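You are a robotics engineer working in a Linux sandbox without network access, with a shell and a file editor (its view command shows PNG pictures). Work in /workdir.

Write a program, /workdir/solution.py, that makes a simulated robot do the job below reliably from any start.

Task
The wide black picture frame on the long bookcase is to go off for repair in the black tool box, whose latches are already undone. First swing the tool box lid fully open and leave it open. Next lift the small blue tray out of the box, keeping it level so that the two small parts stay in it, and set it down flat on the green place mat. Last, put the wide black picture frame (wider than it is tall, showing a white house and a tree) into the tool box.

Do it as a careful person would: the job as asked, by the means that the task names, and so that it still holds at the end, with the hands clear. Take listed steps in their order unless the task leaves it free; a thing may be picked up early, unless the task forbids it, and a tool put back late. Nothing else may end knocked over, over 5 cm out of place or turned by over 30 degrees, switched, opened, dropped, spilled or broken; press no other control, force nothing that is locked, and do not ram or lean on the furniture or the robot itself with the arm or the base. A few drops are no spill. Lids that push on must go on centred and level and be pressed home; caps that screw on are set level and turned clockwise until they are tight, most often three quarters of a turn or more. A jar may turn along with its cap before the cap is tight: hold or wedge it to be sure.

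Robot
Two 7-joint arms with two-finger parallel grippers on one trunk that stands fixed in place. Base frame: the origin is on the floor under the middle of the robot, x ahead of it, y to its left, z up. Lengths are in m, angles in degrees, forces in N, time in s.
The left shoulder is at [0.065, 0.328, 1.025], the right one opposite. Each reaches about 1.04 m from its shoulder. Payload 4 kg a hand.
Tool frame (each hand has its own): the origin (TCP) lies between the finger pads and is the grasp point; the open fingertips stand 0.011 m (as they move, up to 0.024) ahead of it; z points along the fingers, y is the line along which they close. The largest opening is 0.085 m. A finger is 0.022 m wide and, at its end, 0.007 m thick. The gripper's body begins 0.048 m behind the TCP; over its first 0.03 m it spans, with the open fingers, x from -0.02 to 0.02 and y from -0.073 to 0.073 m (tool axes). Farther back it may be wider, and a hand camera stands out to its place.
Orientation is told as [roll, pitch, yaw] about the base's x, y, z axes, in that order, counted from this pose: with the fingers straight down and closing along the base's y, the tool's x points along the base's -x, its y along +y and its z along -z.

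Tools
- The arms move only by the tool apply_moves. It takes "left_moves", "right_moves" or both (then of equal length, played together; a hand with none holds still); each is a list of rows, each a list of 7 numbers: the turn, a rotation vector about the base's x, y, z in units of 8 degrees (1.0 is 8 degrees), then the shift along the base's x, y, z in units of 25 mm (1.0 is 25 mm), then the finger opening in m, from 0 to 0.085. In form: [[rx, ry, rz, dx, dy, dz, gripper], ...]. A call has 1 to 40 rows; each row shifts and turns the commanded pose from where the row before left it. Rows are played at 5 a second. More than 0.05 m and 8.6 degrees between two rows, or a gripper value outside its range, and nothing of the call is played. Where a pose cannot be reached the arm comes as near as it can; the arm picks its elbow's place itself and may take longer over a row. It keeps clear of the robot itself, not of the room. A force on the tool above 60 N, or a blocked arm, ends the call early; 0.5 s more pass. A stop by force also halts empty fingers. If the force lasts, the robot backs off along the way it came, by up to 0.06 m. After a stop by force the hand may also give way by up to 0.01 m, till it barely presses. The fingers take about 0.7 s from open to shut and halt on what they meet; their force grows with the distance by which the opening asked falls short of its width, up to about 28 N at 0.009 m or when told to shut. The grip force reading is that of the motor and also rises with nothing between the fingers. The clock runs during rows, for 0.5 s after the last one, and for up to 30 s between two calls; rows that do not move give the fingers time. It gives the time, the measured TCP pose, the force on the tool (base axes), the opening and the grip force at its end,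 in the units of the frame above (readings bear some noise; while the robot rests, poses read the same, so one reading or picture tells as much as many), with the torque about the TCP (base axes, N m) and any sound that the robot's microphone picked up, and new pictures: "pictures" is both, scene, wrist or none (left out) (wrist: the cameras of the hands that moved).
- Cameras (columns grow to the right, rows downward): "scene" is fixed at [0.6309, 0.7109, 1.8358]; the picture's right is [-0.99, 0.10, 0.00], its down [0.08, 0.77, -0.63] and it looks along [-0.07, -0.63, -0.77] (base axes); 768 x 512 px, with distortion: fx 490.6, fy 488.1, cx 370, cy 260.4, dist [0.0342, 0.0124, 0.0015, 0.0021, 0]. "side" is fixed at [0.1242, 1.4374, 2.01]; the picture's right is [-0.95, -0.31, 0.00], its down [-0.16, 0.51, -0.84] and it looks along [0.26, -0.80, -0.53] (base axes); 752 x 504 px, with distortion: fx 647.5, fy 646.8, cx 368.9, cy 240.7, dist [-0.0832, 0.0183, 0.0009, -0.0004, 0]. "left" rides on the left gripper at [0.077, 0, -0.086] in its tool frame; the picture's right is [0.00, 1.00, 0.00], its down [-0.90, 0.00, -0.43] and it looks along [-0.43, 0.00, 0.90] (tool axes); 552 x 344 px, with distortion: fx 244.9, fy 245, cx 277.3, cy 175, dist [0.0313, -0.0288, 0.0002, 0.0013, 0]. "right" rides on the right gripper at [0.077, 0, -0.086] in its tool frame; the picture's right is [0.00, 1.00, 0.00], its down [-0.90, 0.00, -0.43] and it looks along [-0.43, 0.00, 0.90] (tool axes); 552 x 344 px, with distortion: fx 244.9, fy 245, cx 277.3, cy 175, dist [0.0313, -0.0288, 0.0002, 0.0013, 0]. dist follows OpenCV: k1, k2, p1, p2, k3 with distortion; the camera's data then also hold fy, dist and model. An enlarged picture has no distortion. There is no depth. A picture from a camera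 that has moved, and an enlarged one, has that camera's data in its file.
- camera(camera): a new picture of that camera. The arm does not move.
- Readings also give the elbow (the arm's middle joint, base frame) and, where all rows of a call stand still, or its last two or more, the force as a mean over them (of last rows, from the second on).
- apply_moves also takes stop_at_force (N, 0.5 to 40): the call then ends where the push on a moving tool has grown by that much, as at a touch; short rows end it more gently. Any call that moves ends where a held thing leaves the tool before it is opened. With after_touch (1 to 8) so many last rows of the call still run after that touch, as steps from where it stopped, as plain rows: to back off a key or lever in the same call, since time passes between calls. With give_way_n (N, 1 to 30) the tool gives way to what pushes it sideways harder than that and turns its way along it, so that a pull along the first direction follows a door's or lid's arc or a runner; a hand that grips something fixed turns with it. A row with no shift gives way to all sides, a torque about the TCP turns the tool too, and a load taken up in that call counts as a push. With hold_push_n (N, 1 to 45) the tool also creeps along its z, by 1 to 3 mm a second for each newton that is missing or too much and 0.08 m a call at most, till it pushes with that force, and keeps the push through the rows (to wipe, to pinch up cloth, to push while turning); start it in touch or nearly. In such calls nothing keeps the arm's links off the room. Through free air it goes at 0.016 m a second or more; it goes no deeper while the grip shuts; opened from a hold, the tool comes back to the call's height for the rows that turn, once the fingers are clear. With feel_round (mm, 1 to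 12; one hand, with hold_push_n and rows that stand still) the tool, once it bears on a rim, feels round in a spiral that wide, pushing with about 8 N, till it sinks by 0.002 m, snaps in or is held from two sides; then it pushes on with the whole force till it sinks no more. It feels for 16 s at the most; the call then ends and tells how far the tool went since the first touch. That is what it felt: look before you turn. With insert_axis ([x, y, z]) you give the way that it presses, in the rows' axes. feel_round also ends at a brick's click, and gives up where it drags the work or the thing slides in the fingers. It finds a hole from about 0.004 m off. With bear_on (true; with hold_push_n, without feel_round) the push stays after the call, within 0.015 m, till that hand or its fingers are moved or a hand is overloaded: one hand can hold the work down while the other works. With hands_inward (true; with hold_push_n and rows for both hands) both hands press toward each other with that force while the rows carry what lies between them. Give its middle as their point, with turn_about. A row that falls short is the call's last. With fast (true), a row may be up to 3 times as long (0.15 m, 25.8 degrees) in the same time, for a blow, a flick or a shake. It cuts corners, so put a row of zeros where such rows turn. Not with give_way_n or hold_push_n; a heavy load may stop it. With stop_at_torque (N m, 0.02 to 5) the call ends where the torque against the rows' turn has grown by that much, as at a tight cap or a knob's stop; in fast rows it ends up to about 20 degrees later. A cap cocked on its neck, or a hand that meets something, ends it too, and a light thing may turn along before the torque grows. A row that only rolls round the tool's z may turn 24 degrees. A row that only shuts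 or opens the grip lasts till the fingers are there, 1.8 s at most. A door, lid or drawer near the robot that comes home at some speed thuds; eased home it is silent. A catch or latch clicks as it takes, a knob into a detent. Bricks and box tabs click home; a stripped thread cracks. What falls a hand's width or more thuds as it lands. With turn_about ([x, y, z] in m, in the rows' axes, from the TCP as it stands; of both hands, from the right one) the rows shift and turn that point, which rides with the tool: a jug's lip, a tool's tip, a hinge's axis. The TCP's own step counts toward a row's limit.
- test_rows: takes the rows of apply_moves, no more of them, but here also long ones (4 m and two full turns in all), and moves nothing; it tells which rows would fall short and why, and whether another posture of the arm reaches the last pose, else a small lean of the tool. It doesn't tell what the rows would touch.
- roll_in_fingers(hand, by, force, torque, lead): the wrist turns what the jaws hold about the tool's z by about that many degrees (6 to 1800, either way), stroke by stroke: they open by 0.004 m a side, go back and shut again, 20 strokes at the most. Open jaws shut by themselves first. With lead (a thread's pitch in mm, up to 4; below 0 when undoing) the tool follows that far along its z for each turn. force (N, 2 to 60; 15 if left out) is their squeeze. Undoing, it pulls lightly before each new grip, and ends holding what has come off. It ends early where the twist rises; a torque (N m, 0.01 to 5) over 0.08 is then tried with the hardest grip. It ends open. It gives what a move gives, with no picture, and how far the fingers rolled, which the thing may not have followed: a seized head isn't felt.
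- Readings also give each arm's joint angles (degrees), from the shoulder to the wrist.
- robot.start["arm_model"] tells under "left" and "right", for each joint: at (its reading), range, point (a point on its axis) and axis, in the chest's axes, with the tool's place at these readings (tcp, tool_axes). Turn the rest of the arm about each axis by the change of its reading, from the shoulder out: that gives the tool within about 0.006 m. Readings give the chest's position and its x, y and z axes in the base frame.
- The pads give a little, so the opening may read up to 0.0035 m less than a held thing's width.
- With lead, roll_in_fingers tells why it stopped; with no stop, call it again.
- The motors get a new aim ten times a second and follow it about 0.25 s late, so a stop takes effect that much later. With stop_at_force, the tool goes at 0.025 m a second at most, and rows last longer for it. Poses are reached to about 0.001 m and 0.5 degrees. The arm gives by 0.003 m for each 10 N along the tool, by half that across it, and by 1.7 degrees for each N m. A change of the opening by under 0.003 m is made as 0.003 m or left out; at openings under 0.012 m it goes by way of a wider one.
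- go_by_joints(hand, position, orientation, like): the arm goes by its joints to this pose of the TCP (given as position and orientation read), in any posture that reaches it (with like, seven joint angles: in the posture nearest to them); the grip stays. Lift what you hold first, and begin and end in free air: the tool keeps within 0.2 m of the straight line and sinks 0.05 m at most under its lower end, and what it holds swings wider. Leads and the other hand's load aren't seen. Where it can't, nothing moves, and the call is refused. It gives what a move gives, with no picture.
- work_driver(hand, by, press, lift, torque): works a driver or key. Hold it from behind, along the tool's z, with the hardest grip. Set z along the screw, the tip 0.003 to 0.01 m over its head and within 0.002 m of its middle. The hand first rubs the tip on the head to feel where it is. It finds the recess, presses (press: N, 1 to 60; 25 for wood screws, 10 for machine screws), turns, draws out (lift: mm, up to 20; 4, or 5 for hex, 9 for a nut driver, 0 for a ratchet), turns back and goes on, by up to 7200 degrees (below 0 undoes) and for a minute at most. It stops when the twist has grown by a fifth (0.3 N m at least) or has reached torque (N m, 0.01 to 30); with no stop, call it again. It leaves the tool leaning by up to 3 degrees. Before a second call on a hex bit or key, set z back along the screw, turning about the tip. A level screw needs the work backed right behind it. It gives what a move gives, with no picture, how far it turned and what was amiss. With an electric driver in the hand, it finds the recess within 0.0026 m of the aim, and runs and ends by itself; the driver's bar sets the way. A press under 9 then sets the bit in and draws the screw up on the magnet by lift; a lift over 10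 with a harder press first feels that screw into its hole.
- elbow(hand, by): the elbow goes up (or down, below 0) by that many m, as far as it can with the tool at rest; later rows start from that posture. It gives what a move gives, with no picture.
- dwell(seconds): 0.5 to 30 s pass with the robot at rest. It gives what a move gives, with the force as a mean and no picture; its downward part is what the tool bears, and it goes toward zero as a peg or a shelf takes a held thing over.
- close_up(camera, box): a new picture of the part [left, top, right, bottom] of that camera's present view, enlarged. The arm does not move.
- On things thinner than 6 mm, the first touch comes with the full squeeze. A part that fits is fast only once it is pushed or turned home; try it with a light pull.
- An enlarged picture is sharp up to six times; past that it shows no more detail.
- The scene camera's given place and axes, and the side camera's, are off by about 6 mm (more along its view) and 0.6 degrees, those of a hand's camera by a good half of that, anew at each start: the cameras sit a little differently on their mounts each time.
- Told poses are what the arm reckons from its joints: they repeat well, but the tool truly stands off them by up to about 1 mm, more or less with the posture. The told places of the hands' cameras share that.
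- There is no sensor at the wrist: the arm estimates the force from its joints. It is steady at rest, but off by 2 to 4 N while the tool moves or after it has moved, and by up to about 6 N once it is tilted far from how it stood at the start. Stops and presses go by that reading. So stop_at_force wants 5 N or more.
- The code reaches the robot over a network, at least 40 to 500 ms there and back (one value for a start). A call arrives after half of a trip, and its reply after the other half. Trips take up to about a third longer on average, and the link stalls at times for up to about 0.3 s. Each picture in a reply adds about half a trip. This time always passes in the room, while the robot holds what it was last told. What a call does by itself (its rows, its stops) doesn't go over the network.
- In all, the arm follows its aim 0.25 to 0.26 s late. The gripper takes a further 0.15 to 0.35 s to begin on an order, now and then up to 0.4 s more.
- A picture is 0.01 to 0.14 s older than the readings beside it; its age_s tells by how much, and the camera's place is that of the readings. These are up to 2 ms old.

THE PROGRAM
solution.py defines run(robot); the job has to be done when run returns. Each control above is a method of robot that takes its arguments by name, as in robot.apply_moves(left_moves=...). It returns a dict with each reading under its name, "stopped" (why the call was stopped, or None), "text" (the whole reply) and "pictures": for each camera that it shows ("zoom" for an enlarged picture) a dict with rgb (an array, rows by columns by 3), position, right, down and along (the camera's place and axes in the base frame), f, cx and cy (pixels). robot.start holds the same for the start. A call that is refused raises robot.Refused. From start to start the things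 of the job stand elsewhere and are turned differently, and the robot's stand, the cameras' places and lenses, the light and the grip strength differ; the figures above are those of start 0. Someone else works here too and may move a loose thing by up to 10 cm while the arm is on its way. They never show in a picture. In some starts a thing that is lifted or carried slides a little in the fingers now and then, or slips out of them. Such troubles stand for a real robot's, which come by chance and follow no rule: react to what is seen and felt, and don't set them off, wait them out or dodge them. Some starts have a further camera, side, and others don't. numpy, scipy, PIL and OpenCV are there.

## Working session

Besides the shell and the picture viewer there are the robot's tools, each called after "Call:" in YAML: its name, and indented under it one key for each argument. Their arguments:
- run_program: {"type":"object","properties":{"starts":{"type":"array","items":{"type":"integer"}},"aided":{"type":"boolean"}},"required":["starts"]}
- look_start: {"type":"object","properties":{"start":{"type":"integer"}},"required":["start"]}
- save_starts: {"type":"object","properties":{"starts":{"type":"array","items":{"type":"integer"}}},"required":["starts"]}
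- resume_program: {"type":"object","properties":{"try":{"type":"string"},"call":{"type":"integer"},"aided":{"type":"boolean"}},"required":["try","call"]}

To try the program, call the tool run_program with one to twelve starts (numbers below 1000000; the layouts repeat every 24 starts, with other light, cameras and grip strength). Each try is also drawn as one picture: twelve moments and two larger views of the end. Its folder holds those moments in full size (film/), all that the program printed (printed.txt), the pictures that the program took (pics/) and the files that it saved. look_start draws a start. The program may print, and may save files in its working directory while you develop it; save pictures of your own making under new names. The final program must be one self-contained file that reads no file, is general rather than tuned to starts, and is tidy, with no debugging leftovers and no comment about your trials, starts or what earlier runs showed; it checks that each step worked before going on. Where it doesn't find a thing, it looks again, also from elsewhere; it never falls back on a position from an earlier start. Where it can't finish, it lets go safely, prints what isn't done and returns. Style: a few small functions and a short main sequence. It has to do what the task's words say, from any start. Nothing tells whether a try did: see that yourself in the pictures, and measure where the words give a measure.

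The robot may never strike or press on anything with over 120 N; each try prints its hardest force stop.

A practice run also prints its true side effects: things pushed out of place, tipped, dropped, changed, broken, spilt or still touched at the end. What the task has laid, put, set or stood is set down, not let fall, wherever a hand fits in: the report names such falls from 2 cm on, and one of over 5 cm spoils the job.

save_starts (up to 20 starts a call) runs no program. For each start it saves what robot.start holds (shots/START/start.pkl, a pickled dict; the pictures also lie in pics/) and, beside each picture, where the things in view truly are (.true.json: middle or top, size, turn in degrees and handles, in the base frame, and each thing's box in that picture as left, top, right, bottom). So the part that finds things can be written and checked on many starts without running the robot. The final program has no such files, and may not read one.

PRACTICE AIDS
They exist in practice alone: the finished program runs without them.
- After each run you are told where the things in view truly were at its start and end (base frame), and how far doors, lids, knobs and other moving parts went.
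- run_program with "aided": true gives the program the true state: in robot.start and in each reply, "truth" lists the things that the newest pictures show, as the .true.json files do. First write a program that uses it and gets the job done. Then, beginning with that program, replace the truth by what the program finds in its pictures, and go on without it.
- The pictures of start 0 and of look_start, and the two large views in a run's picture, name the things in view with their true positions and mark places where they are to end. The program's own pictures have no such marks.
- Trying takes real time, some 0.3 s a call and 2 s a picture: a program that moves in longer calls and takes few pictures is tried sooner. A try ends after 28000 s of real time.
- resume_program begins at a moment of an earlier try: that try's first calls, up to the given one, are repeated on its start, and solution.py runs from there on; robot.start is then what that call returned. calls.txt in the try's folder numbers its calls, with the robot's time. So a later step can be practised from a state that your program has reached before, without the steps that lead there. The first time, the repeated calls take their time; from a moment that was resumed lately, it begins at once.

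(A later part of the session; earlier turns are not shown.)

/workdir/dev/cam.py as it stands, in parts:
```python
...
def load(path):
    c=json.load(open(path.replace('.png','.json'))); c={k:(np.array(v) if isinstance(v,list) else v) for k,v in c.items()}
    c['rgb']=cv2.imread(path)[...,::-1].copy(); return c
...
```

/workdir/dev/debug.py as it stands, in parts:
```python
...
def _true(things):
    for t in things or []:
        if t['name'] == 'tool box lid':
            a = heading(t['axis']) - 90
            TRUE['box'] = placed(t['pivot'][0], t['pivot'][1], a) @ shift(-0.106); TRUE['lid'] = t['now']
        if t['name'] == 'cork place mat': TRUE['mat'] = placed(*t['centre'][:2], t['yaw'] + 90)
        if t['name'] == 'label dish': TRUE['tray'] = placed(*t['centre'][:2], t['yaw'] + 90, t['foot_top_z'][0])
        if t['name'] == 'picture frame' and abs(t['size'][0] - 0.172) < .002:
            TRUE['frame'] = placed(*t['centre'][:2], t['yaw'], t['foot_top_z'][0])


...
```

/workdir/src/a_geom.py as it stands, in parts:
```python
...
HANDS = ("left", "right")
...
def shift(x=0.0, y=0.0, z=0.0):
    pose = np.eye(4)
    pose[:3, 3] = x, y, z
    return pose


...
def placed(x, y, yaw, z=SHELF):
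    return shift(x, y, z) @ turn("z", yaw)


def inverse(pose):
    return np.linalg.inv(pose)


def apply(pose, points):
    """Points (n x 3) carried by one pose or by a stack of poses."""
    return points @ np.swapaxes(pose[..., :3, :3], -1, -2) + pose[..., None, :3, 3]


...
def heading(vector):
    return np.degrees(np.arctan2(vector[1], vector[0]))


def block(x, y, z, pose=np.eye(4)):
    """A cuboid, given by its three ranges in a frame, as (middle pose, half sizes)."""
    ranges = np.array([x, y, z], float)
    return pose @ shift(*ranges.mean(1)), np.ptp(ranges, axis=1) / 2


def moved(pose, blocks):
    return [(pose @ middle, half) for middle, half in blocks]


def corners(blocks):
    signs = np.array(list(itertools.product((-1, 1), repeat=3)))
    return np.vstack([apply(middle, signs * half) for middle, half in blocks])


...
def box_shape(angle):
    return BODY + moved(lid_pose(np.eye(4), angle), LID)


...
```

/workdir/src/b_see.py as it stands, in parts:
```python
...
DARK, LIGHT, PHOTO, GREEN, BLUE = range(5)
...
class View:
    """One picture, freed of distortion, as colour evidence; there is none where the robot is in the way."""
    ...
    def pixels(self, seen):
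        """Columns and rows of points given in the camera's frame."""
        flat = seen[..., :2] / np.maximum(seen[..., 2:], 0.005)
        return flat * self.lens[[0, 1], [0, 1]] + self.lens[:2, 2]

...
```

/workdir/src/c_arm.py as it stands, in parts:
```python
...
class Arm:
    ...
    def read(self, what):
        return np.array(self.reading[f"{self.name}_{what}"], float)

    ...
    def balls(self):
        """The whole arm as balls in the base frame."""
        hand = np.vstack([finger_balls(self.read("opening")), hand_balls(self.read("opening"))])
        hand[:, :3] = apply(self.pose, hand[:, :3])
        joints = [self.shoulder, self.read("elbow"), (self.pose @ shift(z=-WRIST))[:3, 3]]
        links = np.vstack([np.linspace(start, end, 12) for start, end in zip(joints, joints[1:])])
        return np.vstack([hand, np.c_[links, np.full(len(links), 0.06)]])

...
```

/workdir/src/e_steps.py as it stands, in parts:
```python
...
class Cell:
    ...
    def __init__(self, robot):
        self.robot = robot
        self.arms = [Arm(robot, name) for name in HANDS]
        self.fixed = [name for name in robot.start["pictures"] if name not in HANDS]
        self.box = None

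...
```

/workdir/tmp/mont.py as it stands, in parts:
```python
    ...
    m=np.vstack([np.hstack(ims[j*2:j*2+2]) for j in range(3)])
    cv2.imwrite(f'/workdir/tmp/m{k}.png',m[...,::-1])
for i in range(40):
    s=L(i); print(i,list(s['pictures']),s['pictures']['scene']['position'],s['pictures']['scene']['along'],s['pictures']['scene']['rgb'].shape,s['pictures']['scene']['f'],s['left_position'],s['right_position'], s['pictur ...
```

```bash
cd /workdir && for i in 1 3 4 6; do echo "== $i"; grep -v '^\s*$' runs/011_start$i/printed.txt | grep -v -e '^  File' -e '^    ' -e look | tail -n +5 | cut -c1-200; done; for i in 2 5; do echo "== $i"; grep -v '^\s*$' runs/011_start$i/printed.txt | grep -e '\*' -e touch -e grip -e Trouble -e 'lid ' | cut -c1-200;  grep -v '^\s*$' runs/011_start$i/printed.txt | grep -v -e '^  File' -e '^    '| tail -n 42 | cut -c1-200; done
```

```text
== 1
 * box at [675.   7. 930.] yaw 2.5 ERR [-5.  -3.5  0.   2.5] match 0.88 1.6s
  #9 l t24 n5 p[ 383.8  159.2 1259.7] o[  0  52 152] F[-1.7  1.8 -1.4] op85.2 q[ 14 -27  -6 107 -12  48  12]   
 * cell box at [669.   6. 930.] yaw 3.0 ERR [-11.   -4.5   0.    3. ]
  #13 l t32 n8 p[ 510.6   -1.1 1065.7] o[-144   90   39] F[-0.8 -0.7 -4.1] op85.2 q[  68   38    1  120  108   82 -159]   
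  #15 l t34 n3 p[ 538.9   -2.6 1064. ] o[-160   90   23] F[-1.  -0.7 -3.3] op85.2 q[  65   39    2  118  111   80 -159]   
  #16 l t37 n16 p[ 553.4   -1.1 1064.9] o[-136   90   48] F[-4.   1.3 -1.9] op85.2 q[  64   39    2  117  112   79 -158] {'stop_at_force': 5.0} stopped in row 9 (left hand): the force on the tool chan
 * cell box at [667.   5. 930.] yaw 3.0 ERR [-13.   -4.6   0.    3. ]
  #17 l t39 n6 p[ 543.    -1.2 1065.4] o[-140   90   43] F[-3.5  0.  -3.4] op85.2 q[  65   38    2  118  112   80 -159]   
  #18 l t40 n3 p[ 543.1   -1.2 1065.4] o[-144   90   38] F[-3.5  0.  -3.3] op60.4 q[  64   38    2  118  112   80 -159]   
Traceback (most recent call last):
<run_path>.Trouble: the lid's lip was missed
== 3
 * box at [273. 699. 930.] yaw 18.2 ERR [-357.5  688.5    0.    18.2] match 0.91 1.6s
  #9 l t28 n10 p[ 240.8  641.9 1259.8] o[   0   52 -119] F[-1.4 -1.  -0.5] op85.3 q[-37 -28   8 108  20  50 -21]   
 * cell box at [180. 748. 930.] yaw -7.8 ERR [-450.5  737.5    0.    -7.8]
Traceback (most recent call last):
<run_path>.Trouble: no way was found to open the lid
== 4
 * box at [675.   5. 930.] yaw 1.8 ERR [-5.5 -5.   0.   1.8] match 0.87 1.6s
  #9 l t24 n5 p[ 383.   159.  1260.7] o[ -1  52 152] F[-0.1  0.6  2. ] op85.2 q[ 16 -27  -5 107 -10  48  10]   
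 * cell box at [667.   8. 930.] yaw 3.7 ERR [-13.5  -2.5   0.    3.8]
  #13 l t31 n8 p[ 507.9   -2.1 1064.6] o[118  90 -59] F[2.  1.3 1.7] op85.2 q[  60   39  -11  119  109   90 -157]   
  #15 l t32 n3 p[ 538.    -0.  1064.7] o[112  90 -65] F[0.6 1.5 1.8] op85.2 q[  57   40  -10  117  112   87 -156]   
  #16 l t35 n15 p[ 555.8    0.4 1064.9] o[ 88  90 -88] F[1.  1.6 3. ] op85.2 q[  55   40   -9  116  114   85 -155] {'stop_at_force': 5.0} stopped in row 12 (left hand): the force on the tool changed b
 * cell box at [669.   8. 930.] yaw 3.7 ERR [-12.7  -1.3   0.    3.8]
  #17 l t37 n6 p[ 545.6   -1.  1064.8] o[-114   90   70] F[3.4 2.2 3.1] op85.2 q[  56   40  -10  116  113   86 -155]   
  #18 l t39 n3 p[ 546.     0.2 1064.5] o[-113   90   71] F[2.1 0.6 2.3] op60.4 q[  56   40  -10  117  114   86 -156]   
Traceback (most recent call last):
<run_path>.Trouble: the lid's lip was missed
== 6
 * box at [632.   2. 930.] yaw 4.2 ERR [ 1.5 -8.   0.   4.2] match 0.86 1.4s
  #9 l t23 n5 p[ 376.5  148.3 1259.6] o[  0  52 150] F[-1.9  0.  -1.1] op85.0 q[ 18 -27  -4 107  -9  48   9]   
 * cell box at [623.  10. 930.] yaw 2.8 ERR [-7.5 -0.5  0.   2.8]
  #13 l t30 n7 p[ 464.3    3.1 1065. ] o[-159   90   23] F[-2.2 -2.3 -0.7] op85.0 q[  73   37   -2  124  103   88 -161]   
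  #15 l t31 n3 p[ 493.2    2.9 1065.2] o[-28  90 155] F[-2.9 -2.3 -1.4] op85.0 q[  69   37   -1  122  106   84 -160]   
  #16 l t34 n16 p[ 513.2    3.4 1065.3] o[ 88  90 -89] F[-4.3 -1.5 -1.1] op85.0 q[  67   38    0  121  109   83 -160] {'stop_at_force': 5.0} stopped in row 14 (left hand): the force on the tool change
 * cell box at [627.  10. 930.] yaw 2.8 ERR [-3.2 -0.3  0.   2.8]
  #17 l t36 n6 p[ 503.6    4.5 1065. ] o[ 86  90 -91] F[-0.3 -1.8 -0.6] op85.0 q[  68   37   -1  122  108   84 -160]   
  #18 l t37 n3 p[ 503.     6.2 1064.8] o[-144   90   39] F[-4.2  2.7 -0.4] op69.8 q[  68   38   -1  122  107   84 -160]   
  #19 l t46 n40 p[ 765.9   10.5 1280.8] o[177  90  -1] F[-2.2 -8.4  4.6] op69.8 q[  43   31    6   78  110   42 -120]   
Traceback (most recent call last):
<run_path>.Trouble: the left hand did not get there (out of reach)
== 2
 * box at [677.   4. 930.] yaw 0.0 ERR [-3. -6.  0.  0.] match 0.87 1.7s
 * cell box at [668.  10. 930.] yaw 1.5 ERR [-12.    0.    0.    1.5]
 * cell box at [678.  10. 930.] yaw 1.5 ERR [-2.   0.3  0.   1.5]
lid 106.0
 * mat at [678. 344. 930.] yaw 0.8 ERR [-1.9  4.1  0.   0.8] match 0.86 1.3s
 * tray at [686.  11. 934.] yaw 179.5 ERR [ 3.6  2.3  0.  -1.5] match 0.70 2.4s
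 * tray at [683.  10. 934.] yaw 1.3 ERR [1.1 1.3 0.  0.2] match 0.82 2.5s
grip 0.004
 * mat at [680. -70. 930.] yaw 91.5 ERR [   0.1 -409.7    0.   -88.5] match 0.00 1.0s
touch True -0.00022922932706548327
 * tray at [682. 344. 933.] yaw 76.2 ERR [2.6 1.  0.  0.2] match 0.76 2.4s
 * frame at [658. 361. 930.] yaw 35.5 ERR [-68.8 750.7   0.   59.5] match 0.27 6.2s
 * frame at [658. 363. 930.] yaw 34.8 ERR [-68.8 753.2   0.   58.8] match 0.28 7.2s
 * frame at [672. 324. 930.] yaw 75.8 ERR [-55.1 714.1   0.   99.8] match 0.31 9.1s
 * frame at [657. 409. 930.] yaw 20.5 ERR [-70.5 799.2   0.   44.5] match 0.23 7.1s
 * frame at [647. 321. 930.] yaw 54.2 ERR [-79.7 710.7   0.   78.2] match 0.54 5.3s
 * frame at [661. 311. 930.] yaw 114.5 ERR [-66.1 701.2   0.  138.5] match 0.20 8.5s
 * frame at [648. 358. 930.] yaw 106.5 ERR [-78.9 747.7   0.  130.5] match 0.38 7.2s
    raise Trouble(f"no steady plan was found to {what}")
<run_path>.Trouble: no steady plan was found to take the frame
grip 0.004
  #49 l t97 n12 p[679.   73.6 987. ] o[   0   15 -179] F[-0.5 -0.4 -2.5] op4.0 q[ 20  44 -12  55  16  69 -33]   
  #50 look [('tool box ', [0.847, 0.011, 1.153], 100.0), ('label dis', [0.679, 0.011, 0.965], 0), ('picture f', [0.727, -0.39, 1.002], 0)]
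  #51 l t101 n11 p[ 663.8   82.2 1110.8] o[   0   15 -179] F[-0.9 -0.9 -2.9] op4.0 q[ 22  41 -11  37  15  89 -29]   
  #52 look [('tool box ', [0.847, 0.011, 1.153], 100.0), ('label dis', [0.664, 0.02, 1.089], 1), ('picture f', [0.727, -0.39, 1.002], 0)]
  #53 l t107 n24 p[ 618.1  360.6 1111. ] o[   0   15 -104] F[-0.3 -1.3 -2.4] op4.0 q[  8  33   6  52  12  93 -78]   
  #54 look [('tool box ', [0.847, 0.011, 1.153], 100.0), ('label dis', [0.679, 0.344, 1.088], 1), ('picture f', [0.727, -0.39, 1.002], 0)]
 * mat at [680. -70. 930.] yaw 91.5 ERR [   0.1 -409.7    0.   -88.5] match 0.00 1.0s
  #58 l t113 n11 p[616.9 360.1 984.9] o[   0   15 -104] F[-0.1 -0.5 -3.1] op4.0 q[  8  34   6  72  12  71 -83]   
  #59 look [('tool box ', [0.847, 0.011, 1.153], 100.0), ('label dis', [0.678, 0.344, 0.963], 1), ('picture f', [0.727, -0.39, 1.002], 0)]
  #60 l t117 n14 p[617.6 359.6 964.8] o[   0   15 -104] F[-2.  -1.1 -0.9] op4.0 q[  8  35   6  74  12  68 -84] {'stop_at_force': 5.0} stopped in row 13 (left hand): the force on the tool changed by as
touch True -0.00022922932706548327
  #61 l t119 n3 p[617.6 359.6 964.9] o[   0   15 -104] F[-1.7 -0.9 -1.3] op32.0 q[  8  35   6  74  12  68 -84]   
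  #62 l t122 n13 p[ 613.5  345.4 1106.3] o[   0   15 -104] F[-0.5 -0.4 -2.3] op32.0 q[ 10  32   7  54  11  92 -79]   
  #63 l t126 n11 p[ 425.5  339.9 1260.2] o[   0   52 -178] F[ 1.   0.3 -3.1] op32.0 q[ 24 -28  10 108  22  50 -21]   
  #64 l t128 n3 p[ 425.6  340.  1260.4] o[   0   52 -178] F[ 0.7 -0.6 -2.3] op85.1 q[ 24 -28  10 108  21  50 -21]   
  #65 l t130 n0 p[ 425.3  328.1 1259.6] o[   0   52 -180] F[-0.2 -0.9 -1.6] op85.1 q[  0 -26   0 107   0  48  -1]   
  #66 look [('tool box ', [0.847, 0.011, 1.153], 100.0), ('label dis', [0.679, 0.343, 0.943], 0), ('picture f', [0.727, -0.39, 1.002], 0)]
 * tray at [682. 344. 933.] yaw 76.2 ERR [2.6 1.  0.  0.2] match 0.76 2.4s
 * frame at [658. 361. 930.] yaw 35.5 ERR [-68.8 750.7   0.   59.5] match 0.27 6.2s
  #74 l t143 n1 p[ 424.9  347.9 1260.6] o[   0   52 -177] F[-2.  -0.9 -0.9] op85.1 q[ -1 -27   1 108   2  46  -1]   
  #75 l t145 n3 p[ 424.8  347.8 1260.5] o[   0   52 -177] F[-2.  -1.  -0.9] op55.1 q[ -1 -27   1 108   2  46  -1]   
  #76 look [('tool box ', [0.847, 0.011, 1.153], 100.0), ('label dis', [0.679, 0.343, 0.943], 0), ('picture f', [0.727, -0.39, 1.002], 0)]
 * frame at [658. 363. 930.] yaw 34.8 ERR [-68.8 753.2   0.   58.8] match 0.28 7.2s
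  #81 l t158 n7 p[ 616.5  349.4 1110.2] o[  16   44 -134] F[-0.3 -1.1 -1.2] op55.1 q[-17  11 -33 102  53  41 -86]   
  #82 look [('tool box ', [0.847, 0.011, 1.153], 100.0), ('label dis', [0.679, 0.343, 0.943], 0), ('picture f', [0.727, -0.39, 1.002], 0)]
 * frame at [672. 324. 930.] yaw 75.8 ERR [-55.1 714.1   0.   99.8] match 0.31 9.1s
  #87 l t174 n10 p[ 658.3  358.2 1115.5] o[  23  -28 -115] F[ 0.5 -2.7 -1.6] op55.1 q[-36  46 -47  46  -3  90 -68]   
  #88 look [('tool box ', [0.847, 0.011, 1.153], 100.0), ('label dis', [0.679, 0.343, 0.943], 0), ('picture f', [0.727, -0.39, 1.002], 0)]
 * frame at [657. 409. 930.] yaw 20.5 ERR [-70.5 799.2   0.   44.5] match 0.23 7.1s
  #93 l t187 n11 p[ 614.   400.7 1111. ] o[   6   44 -156] F[ 0.6 -0.7 -0.9] op55.1 q[-37  10 -41 103  39  31 -50]   
  #94 look [('tool box ', [0.847, 0.011, 1.153], 100.0), ('label dis', [0.679, 0.343, 0.943], 0), ('picture f', [0.727, -0.39, 1.002], 0)]
 * frame at [647. 321. 930.] yaw 54.2 ERR [-79.7 710.7   0.   78.2] match 0.54 5.3s
  #99 l t197 n5 p[ 613.5  293.1 1110.4] o[  17   44 -113] F[-1.6  0.6 -0.7] op55.1 q[  10   20  -23   89   58   68 -111]   
  #100 look [('tool box ', [0.847, 0.011, 1.153], 100.0), ('label dis', [0.679, 0.343, 0.943], 0), ('picture f', [0.727, -0.39, 1.002], 0)]
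 * frame at [661. 311. 930.] yaw 114.5 ERR [-66.1 701.2   0.  138.5] match 0.20 8.5s
  #105 l t212 n12 p[ 636.1  332.5 1117.3] o[ 14 -30 -72] F[-0.7 -1.4 -0.9] op55.1 q[ -34   26  -32   73  -13   65 -101]   
  #106 look [('tool box ', [0.847, 0.011, 1.153], 100.0), ('label dis', [0.679, 0.343, 0.943], 0), ('picture f', [0.727, -0.39, 1.002], 0)]
 * frame at [648. 358. 930.] yaw 106.5 ERR [-78.9 747.7   0.  130.5] match 0.38 7.2s
  #111 l t224 n2 p[ 625.   382.7 1117.1] o[ 14 -29 -81] F[-1.7 -2.6 -1.1] op55.1 q[-40  30 -33  66 -14  75 -88]   
Traceback (most recent call last):
<run_path>.Trouble: no steady plan was found to take the frame
== 5
 * box at [674.   8. 930.] yaw 4.0 ERR [-6.  -2.5  0.   4. ] match 0.86 1.5s
 * cell box at [680.  10. 930.] yaw 1.5 ERR [ 0.  -0.5  0.   1.5]
 * cell box at [678.   9. 930.] yaw 1.5 ERR [-3.1 -0.6  0.   1.5]
lid 92.0
 * mat at [766. 336. 930.] yaw 8.5 ERR [ 7.  -1.   0.   1.5] match 0.82 1.3s
 * tray at [685.  13. 934.] yaw 179.0 ERR [ 3.5  4.3  0.  -2. ] match 0.74 2.6s
 * tray at [681.   8. 934.] yaw 1.7 ERR [-0.5 -1.1  0.   0.8] match 0.57 2.5s
grip 0.004
 * mat at [680. -71. 930.] yaw 91.5 ERR [ -79.  -407.5    0.    84.5] match 0.00 1.3s
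touch True 0.0070998122319726464
 * tray at [765. 336. 933.] yaw 145.0 ERR [-1.6  0.   0.   1. ] match 0.63 1.6s
 * frame at [713. 352. 930.] yaw 56.2 ERR [  34.   725.2    0.  -169.8] match 0.23 8.8s
 * frame at [712. 354. 930.] yaw 54.8 ERR [  33.   727.2    0.  -171.2] match 0.21 6.6s
 * frame at [734. 311. 930.] yaw 94.5 ERR [  54.8  684.3    0.  -131.5] match 0.61 7.4s
 * frame at [775. 425. 930.] yaw 32.5 ERR [ 96.4 797.5   0.  166.5] match 0.71 8.3s
 * frame at [729. 329. 930.] yaw 62.5 ERR [  50.4  702.2    0.  -163.5] match 0.61 8.4s
 * frame at [754. 296. 930.] yaw 106.2 ERR [  75.2  669.3    0.  -119.8] match 0.63 8.5s
 * frame at [727. 348. 930.] yaw 97.0 ERR [  48.4  720.9    0.  -129. ] match 0.58 7.9s
    raise Trouble(f"no steady plan was found to {what}")
<run_path>.Trouble: no steady plan was found to take the frame
grip 0.004
  #49 l t80 n12 p[696.  -52.5 988.3] o[   0   25 -178] F[ 0.7 -0.5 -1.3] op4.0 q[ 30  51 -20  45  35  69 -50]   
  #50 look [('tool box ', [0.847, 0.012, 1.153], 100.0), ('label dis', [0.679, 0.011, 0.965], 1), ('picture f', [0.679, -0.373, 1.002], 0)]
  #51 l t84 n11 p[ 680.2  -45.4 1110.5] o[   0   25 -178] F[ 0.6 -0.3 -0.4] op4.0 q[ 34  50 -19  23  32  89 -41]   
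  #52 look [('tool box ', [0.847, 0.012, 1.153], 100.0), ('label dis', [0.662, 0.018, 1.088], 1), ('picture f', [0.679, -0.373, 1.002], 0)]
  #53 l t90 n28 p[ 742.3  277.6 1111.4] o[  0  25 144] F[-0.2 -0.1  0.6] op4.0 q[-17  44 -43  42  18  78  25]   
  #54 look [('tool box ', [0.847, 0.012, 1.153], 100.0), ('label dis', [0.767, 0.339, 1.089], 0), ('picture f', [0.679, -0.373, 1.002], 0)]
 * mat at [680. -71. 930.] yaw 91.5 ERR [ -79.  -407.5    0.    84.5] match 0.00 1.3s
  #58 l t94 n11 p[741.1 275.1 984.4] o[  0  25 144] F[1.1 0.  0.9] op4.0 q[-22  47 -43  64  20  56  24]   
  #59 look [('tool box ', [0.847, 0.012, 1.153], 100.0), ('label dis', [0.766, 0.337, 0.958], 5), ('picture f', [0.679, -0.373, 1.002], 0)]
  #60 l t97 n14 p[741.2 274.6 972.5] o[  0  25 143] F[-0.1  0.2  2.7] op4.0 q[-21  47 -42  65  21  55  23] {'stop_at_force': 5.0} stopped in row 10 (left hand): the force on the tool changed by as muc
touch True 0.0070998122319726464
  #61 l t99 n3 p[741.2 274.6 972.5] o[  0  25 143] F[0.3 0.4 1.7] op32.0 q[-21  47 -42  65  21  55  23]   
  #62 l t102 n13 p[ 722.3  287.9 1107.4] o[  0  25 143] F[1.5 0.2 0.6] op32.0 q[-21  41 -44  50  17  75  26]   
  #63 l t105 n9 p[ 424.5  305.8 1260. ] o[  0  52 176] F[ 1.4 -0.2  0.9] op32.0 q[-55 -32 -20 108 -46  63  45]   
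  #64 l t107 n3 p[ 424.6  306.3 1260.6] o[  0  52 176] F[1.5 0.  0.4] op85.2 q[-55 -32 -20 107 -45  63  44]   
  #65 l t110 n0 p[ 425.   327.7 1259.9] o[   0   52 -180] F[ 2.  -0.9  0.9] op85.2 q[  0 -27   0 107   0  47   0]   
  #66 look [('tool box ', [0.847, 0.012, 1.153], 100.0), ('label dis', [0.767, 0.336, 0.943], 0), ('picture f', [0.679, -0.373, 1.002], 0)]
 * tray at [765. 336. 933.] yaw 145.0 ERR [-1.6  0.   0.   1. ] match 0.63 1.6s
 * frame at [713. 352. 930.] yaw 56.2 ERR [  34.   725.2    0.  -169.8] match 0.23 8.8s
  #74 l t122 n1 p[ 424.7  341.5 1259.6] o[   0   52 -178] F[ 1.5 -0.7  0.4] op85.2 q[ -1 -27   0 108   1  47  -1]   
  #75 l t124 n3 p[ 424.4  341.6 1259.6] o[   0   52 -178] F[ 0.9 -1.   0.7] op55.2 q[ -2 -27   0 108   1  47  -1]   
  #76 look [('tool box ', [0.847, 0.012, 1.153], 100.0), ('label dis', [0.767, 0.336, 0.943], 0), ('picture f', [0.679, -0.373, 1.002], 0)]
 * frame at [712. 354. 930.] yaw 54.8 ERR [  33.   727.2    0.  -171.2] match 0.21 6.6s
  #81 l t136 n8 p[ 677.4  327.  1111.2] o[  17   44 -113] F[ 1.4 -1.6 -1.2] op55.2 q[  -7   30  -42   80   68   73 -108]   
  #82 look [('tool box ', [0.847, 0.012, 1.153], 100.0), ('label dis', [0.767, 0.336, 0.943], 0), ('picture f', [0.679, -0.373, 1.002], 0)]
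 * frame at [734. 311. 930.] yaw 94.5 ERR [  54.8  684.3    0.  -131.5] match 0.61 7.4s
  #87 l t148 n10 p[ 710.8  339.  1114.2] o[ 23 -28 -97] F[ 0.6 -1.4  3.1] op55.2 q[-38  49 -65  50  18  76 -95]   
  #88 look [('tool box ', [0.847, 0.012, 1.153], 100.0), ('label dis', [0.767, 0.336, 0.943], 0), ('picture f', [0.679, -0.373, 1.002], 0)]
 * frame at [775. 425. 930.] yaw 32.5 ERR [ 96.4 797.5   0.  166.5] match 0.71 8.3s
  #93 l t160 n11 p[ 711.7  398.8 1110. ] o[  16   44 -136] F[ 1.6 -0.8  0.6] op55.2 q[-32  29 -53  86  65  48 -81]   
  #94 look [('tool box ', [0.847, 0.012, 1.153], 100.0), ('label dis', [0.767, 0.336, 0.943], 0), ('picture f', [0.679, -0.373, 1.002], 0)]
 * frame at [729. 329. 930.] yaw 62.5 ERR [  50.4  702.2    0.  -163.5] match 0.61 8.4s
  #99 l t172 n5 p[ 698.5  297.9 1110.2] o[  17   44 -106] F[ 0.9 -0.8 -0.2] op55.2 q[   3   38  -39   66   70   85 -111]   
  #100 look [('tool box ', [0.847, 0.012, 1.153], 100.0), ('label dis', [0.767, 0.336, 0.943], 0), ('picture f', [0.679, -0.373, 1.002], 0)]
 * frame at [754. 296. 930.] yaw 106.2 ERR [  75.2  669.3    0.  -119.8] match 0.63 8.5s
  #105 l t188 n13 p[ 736.6  334.5 1111.7] o[  6 -45 -78] F[ 0.4 -1.4  3.6] op55.2 q[ -32   60  -68   31   14   89 -108]   
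  #106 look [('tool box ', [0.847, 0.012, 1.153], 100.0), ('label dis', [0.767, 0.336, 0.943], 0), ('picture f', [0.679, -0.373, 1.002], 0)]
 * frame at [727. 348. 930.] yaw 97.0 ERR [  48.4  720.9    0.  -129. ] match 0.58 7.9s
  #111 l t198 n2 p[ 709.4  389.  1109.6] o[ 17 -44 -95] F[ 0.7 -1.4  2.5] op55.2 q[-39  61 -71  32  13  93 -92]   
Traceback (most recent call last):
<run_path>.Trouble: no steady plan was found to take the frame
```

```bash
cd /workdir && cat > dev/off.py <<'EOF'
"""offline harness: load logs, rebuild views"""
import sys,pickle,time,glob,os
exec(''.join(open(f).read() for f in sorted(glob.glob('/workdir/src/[a-e]_*.py'))))
np.set_printoptions(suppress=True,precision=1,linewidth=220)
def true_poses(things,o=None):
    o={} if o is None else o
    for t in things or []:
        if t['name']=='tool box lid':
            a=heading(t['axis'])-90; o['box']=placed(t['pivot'][0],t['pivot'][1],a)@shift(-0.106); o['lid']=t['now']
        if t['name']=='cork place mat': o['mat']=placed(*t['centre'][:2],t['yaw']+90)
        if t['name']=='label dish': o['tray']=placed(*t['centre'][:2],t['yaw']+90,t['foot_top_z'][0]); o['tray_t']=t
        if t['name']=='picture frame' and abs(t['size'][0]-0.172)<.002: o['frame']=placed(*t['centre'][:2],t['yaw'],t['foot_top_z'][0]); o['frame_t']=t
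    return o
def err(a,b,sym=360):
    d=heading(a[:2,0])-heading(b[:2,0]); return np.r_[(a[:2,3]-b[:2,3])*1000,(d+sym/2)%sym-sym/2]
class Fake:
    def __init__(s,st): s.start=st
def looks(run):
    """list of dicts: n, pics{name:picture}, arms, truth"""
    L=pickle.load(open(f'{run}/log.pkl','rb')); arms=[Arm(Fake(L[0][2]),h) for h in HANDS]; T=true_poses(L[0][2].get('truth')); out=[]; prev=None
    for n,(name,k,r) in enumerate(L):
        true_poses(r.get('truth'),T)
        if 'left_position' in r:
            for a in arms: a.reading=r
        if name=='camera':
            if prev!='camera' or k['camera'] in out[-1]['pics']: out.append(dict(n=n,pics={},arms=[copy.copy(a) for a in arms],balls=np.vstack([a.balls() for a in arms])))
            out[-1]['pics'].update(r['pictures']); out[-1]['T']=dict(T)
        prev=name
    return out
def views(l,*names): return [View(l['pics'][c],l['balls']) for c in (names or l['pics']) if c in l['pics']]
def undist(p):
    K=np.array([[p['f'],0,p['cx']],[0,p.get('fy',p['f']),p['cy']],[0,0,1.]]); return cv2.undistort(p['rgb'],K,np.array(p.get('dist',np.zeros(5)),float))
def draw(im,v,blocks,col):
    for b in blocks:
        c=apply(inverse(v.pose),corners([b]))
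        px=v.pixels(c)
        for i in range(8):
            for j in (1,2,4):
                if not i&j and c[i,2]>0.02 and c[i|j,2]>0.02: cv2.line(im,tuple((px[i]*16).round().astype(int).tolist()),tuple((px[i|j]*16).round().astype(int).tolist()),col,1,cv2.LINE_AA,4)
def panel(l,c,layer=None,shapes=(),w=552,g=0.7):
    v=View(l['pics'][c],l['balls']); im=(255*(undist(l['pics'][c])/255.)**g).astype(np.uint8)
    if layer is not None: im=np.repeat((127+127*v.maps[layer]*v.valid).astype(np.uint8)[...,None],3,2)
    im=np.ascontiguousarray(im)
    for b,col in shapes: draw(im,v,b,col)
    return cv2.resize(im,(w,int(w*0.65)),interpolation=cv2.INTER_AREA)
def save(name,ims,cols):
    ims=list(ims)
    while len(ims)%cols: ims.append(np.zeros_like(ims[0]))
    cv2.imwrite('/workdir/tmp/'+name,np.vstack([np.hstack(ims[i:i+cols]) for i in range(0,len(ims),cols)])[...,::-1])
EOF
python3 - <<'EOF'
import sys; sys.path.insert(0,'/workdir/dev')
from off import *
ims=[]
for r,k,c in [(3,0,'left'),(3,0,'right'),(4,1,'left'),(4,1,'right'),(1,1,'left'),(1,2,'left')]:
    l=looks(f'/workdir/runs/011_start{r}')[k]; sh=[(moved(l['T']['box'],box_shape(0)),(255,0,255))]
    ims+=[panel(l,c,None,sh,480),panel(l,c,DARK,sh,480)]
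save('h4.png',ims,4)
EOF
```

```text
(no output)
```

View /workdir/tmp/h4.png

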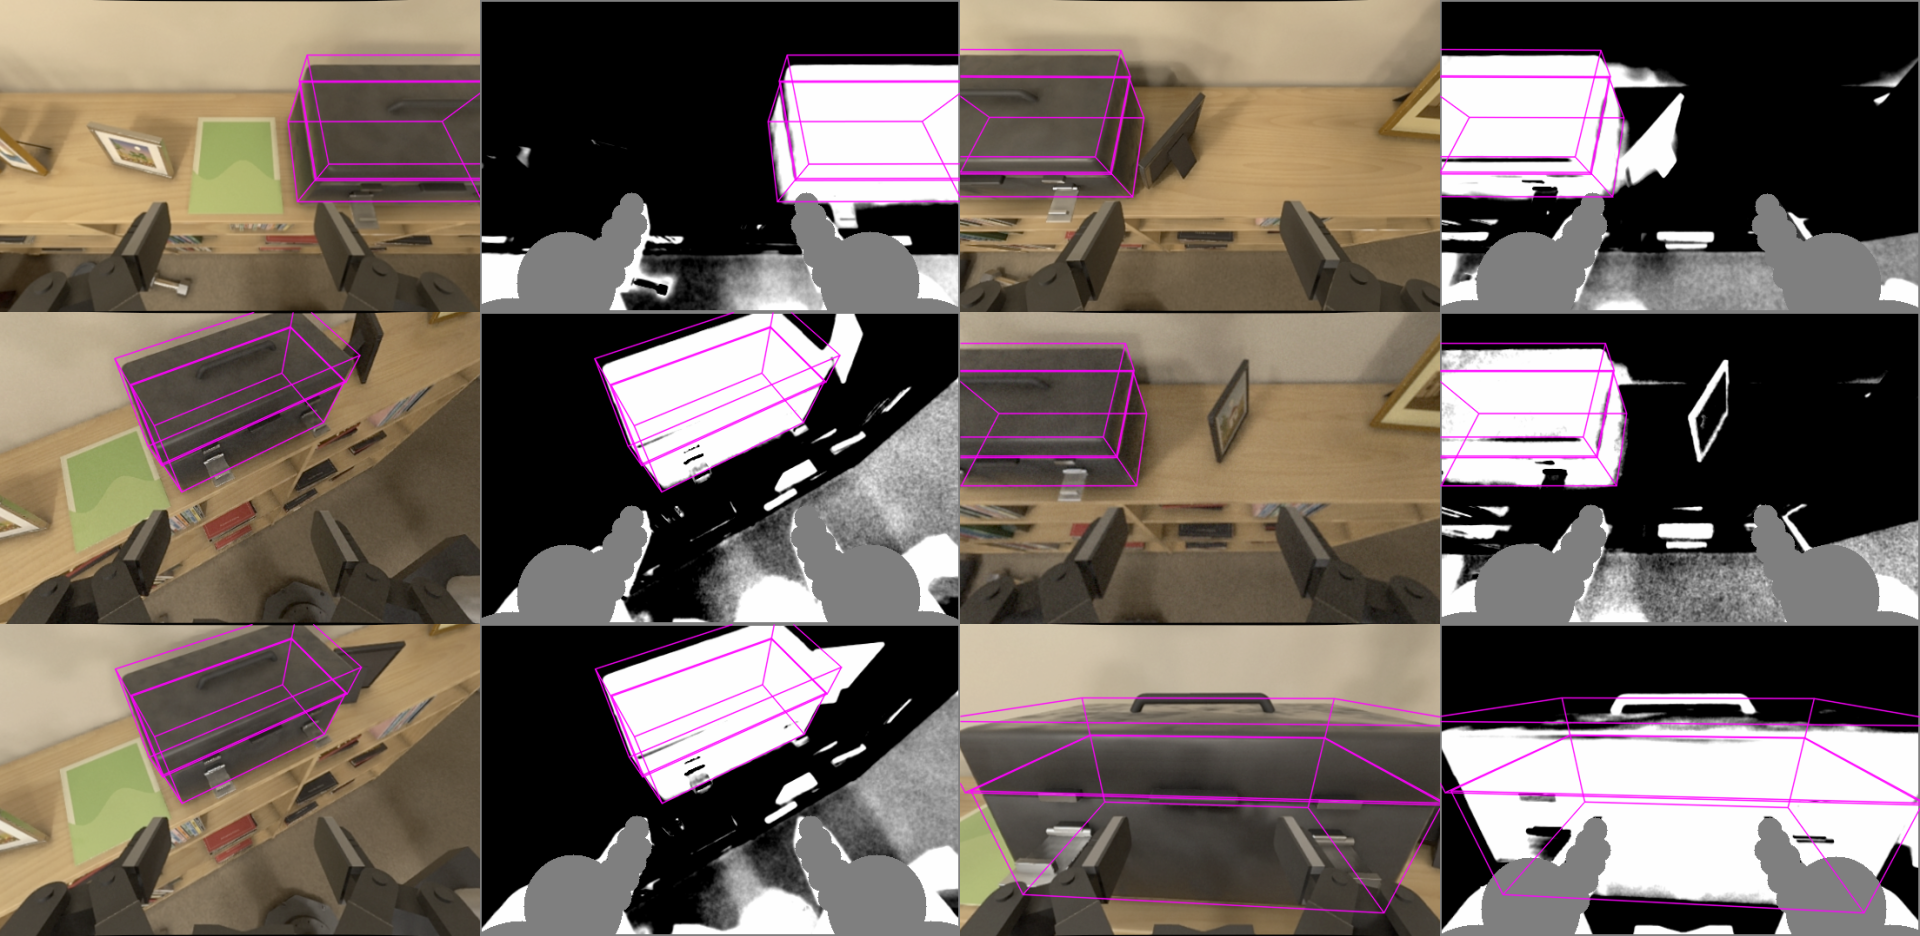

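```bash
cd /workdir && cat > tmp/cal.py <<'EOF'
import sys; sys.path.insert(0,'/workdir/dev')
from off import *
runs=['runs/010_start0']+[f'runs/011_start{i}' for i in range(1,7)]
data=[]
for r in runs:
    L=looks(r)
    for l in L[:2]:
        if '011_start3' in r and l is L[1]: continue
        data.append((r,l['T']['box'],views(l,'left','right')))
def sil(v,blocks):
    m=np.zeros(v.valid.shape,np.uint8)
    px=v.pixels(apply(inverse(v.pose),corners(blocks)))
    cv2.fillConvexPoly(m,cv2.convexHull((px*16).round().astype(np.int32)),255,cv2.LINE_AA,4); return m/255.
def shape(p): return [block((p[0],p[1]),(-p[2],p[2]),(0,p[3])),block((p[4],p[5]),(-p[6],p[6]),(0,p[7]))]
def score(p): return sum((sil(v,moved(b,shape(p)))*v.maps[DARK]*v.valid).sum() for r,b,vs in data for v in vs)
p=np.array([-.1,.1,.197,.17,-.095,.095,.19,.178]); best=score(p)
for st in (0.004,0.002,0.001):
  for it in range(4):
    for i in range(8):
        for d in (st,-st):
            q=p.copy(); q[i]+=d; s=score(q)
            if s>best: best,p=s,q
  print(p*1000,best)
ims=[]
for r,k,c in [(3,0,'left'),(4,1,'left'),(1,1,'left'),(1,2,'left')]:
    l=looks(f'/workdir/runs/011_start{r}')[k]; sh=[(moved(l['T']['box'],[block((-.1,.1),(-.197,.197),(0,.17))]),(255,0,255))]
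    ims+=[panel(l,c,None,sh,900,0.6)]
save('h5.png',ims,2)
EOF
python3 tmp/cal.py
```

```text
[-96.  92. 197. 174. -95.  95. 186. 178.] 730699.944248669
[-96.  94. 195. 178. -95.  95. 188. 178.] 731270.6056266482
[-96.  95. 195. 177. -95.  95. 188. 178.] 731291.7079059293
```

View /workdir/tmp/h5.png

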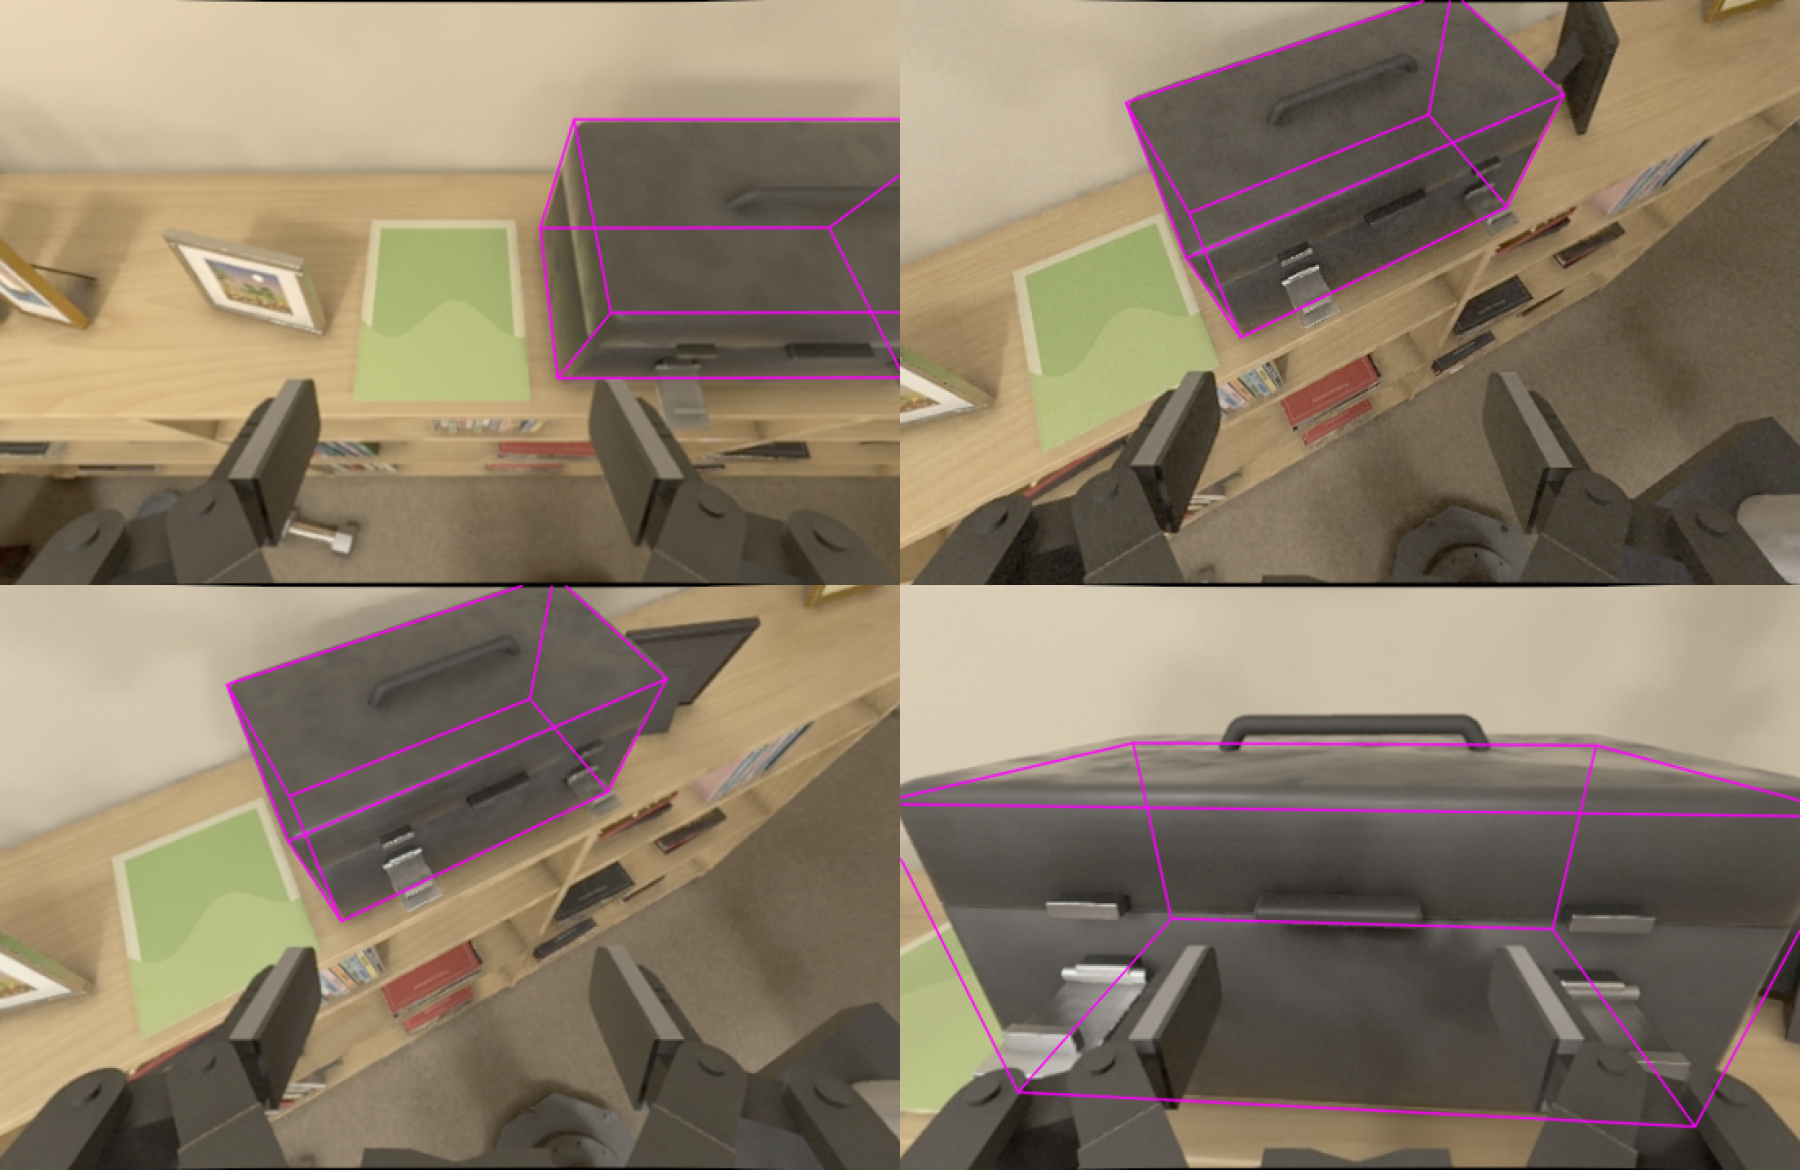

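```bash
cd /workdir && python3 - <<'EOF'
import sys; sys.path.insert(0,'/workdir/dev')
from off import *
L=looks('runs/010_start0')
print([(i,l['n'],list(l['pics'])) for i,l in enumerate(L)])
ims=[]
for k,c in [(6,'left'),(7,'left'),(9,'left'),(10,'left'),(11,'left'),(14,'right'),(15,'right'),(17,'right'),(18,'right'),(19,'right'),(20,'right'),(20,'left')]:
    ims+=[panel(L[k],c,None,[],520,0.75)]
save('h6.png',ims,3)
EOF
```

```text
[(0, 5, ['scene', 'side', 'left', 'right']), (1, 10, ['left', 'right']), (2, 14, ['left']), (3, 24, ['scene', 'side', 'left', 'right']), (4, 28, ['scene', 'side', 'left', 'right']), (5, 34, ['scene', 'side', 'left', 'right']), (6, 40, ['scene', 'side', 'left', 'right']), (7, 47, ['left']), (8, 50, ['left']), (9, 52, ['left']), (10, 54, ['scene', 'side', 'left', 'right']), (11, 59, ['left']), (12, 66, ['scene', 'side', 'left', 'right']), (13, 70, ['scene', 'side', 'left', 'right']), (14, 76, ['scene', 'side', 'left', 'right']), (15, 82, ['scene', 'side', 'left', 'right']), (16, 89, ['right']), (17, 93, ['right']), (18, 95, ['right']), (19, 97, ['scene', 'side', 'left', 'right']), (20, 102, ['right']), (21, 107, ['scene', 'side', 'left', 'right'])]Traceback (most recent call last):
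  File "<stdin>", line 7, in <module>
  File "/workdir/dev/off.py", line 41, in panel
    v=View(l['pics'][c],l['balls']); im=(255*(undist(l['pics'][c])/255.)**g).astype(np.uint8)
           ~~~~~~~~~^^^
KeyError: 'left'
```

View /workdir/tmp/h6.png

```text
The path /workdir/tmp/h6.png does not exist. Please provide a valid path.
```

```bash
cd /workdir && python3 - <<'EOF'
import sys; sys.path.insert(0,'/workdir/dev')
from off import *
L=looks('runs/010_start0')
ims=[]
for k,c in [(6,'left'),(7,'left'),(9,'left'),(10,'left'),(11,'left'),(14,'right'),(15,'right'),(17,'right'),(18,'right'),(20,'right'),(21,'right'),(21,'left')]:
    ims+=[panel(L[k],c,None,[],520,0.75)]
save('h6.png',ims,3)
EOF
```

```text
(no output)
```

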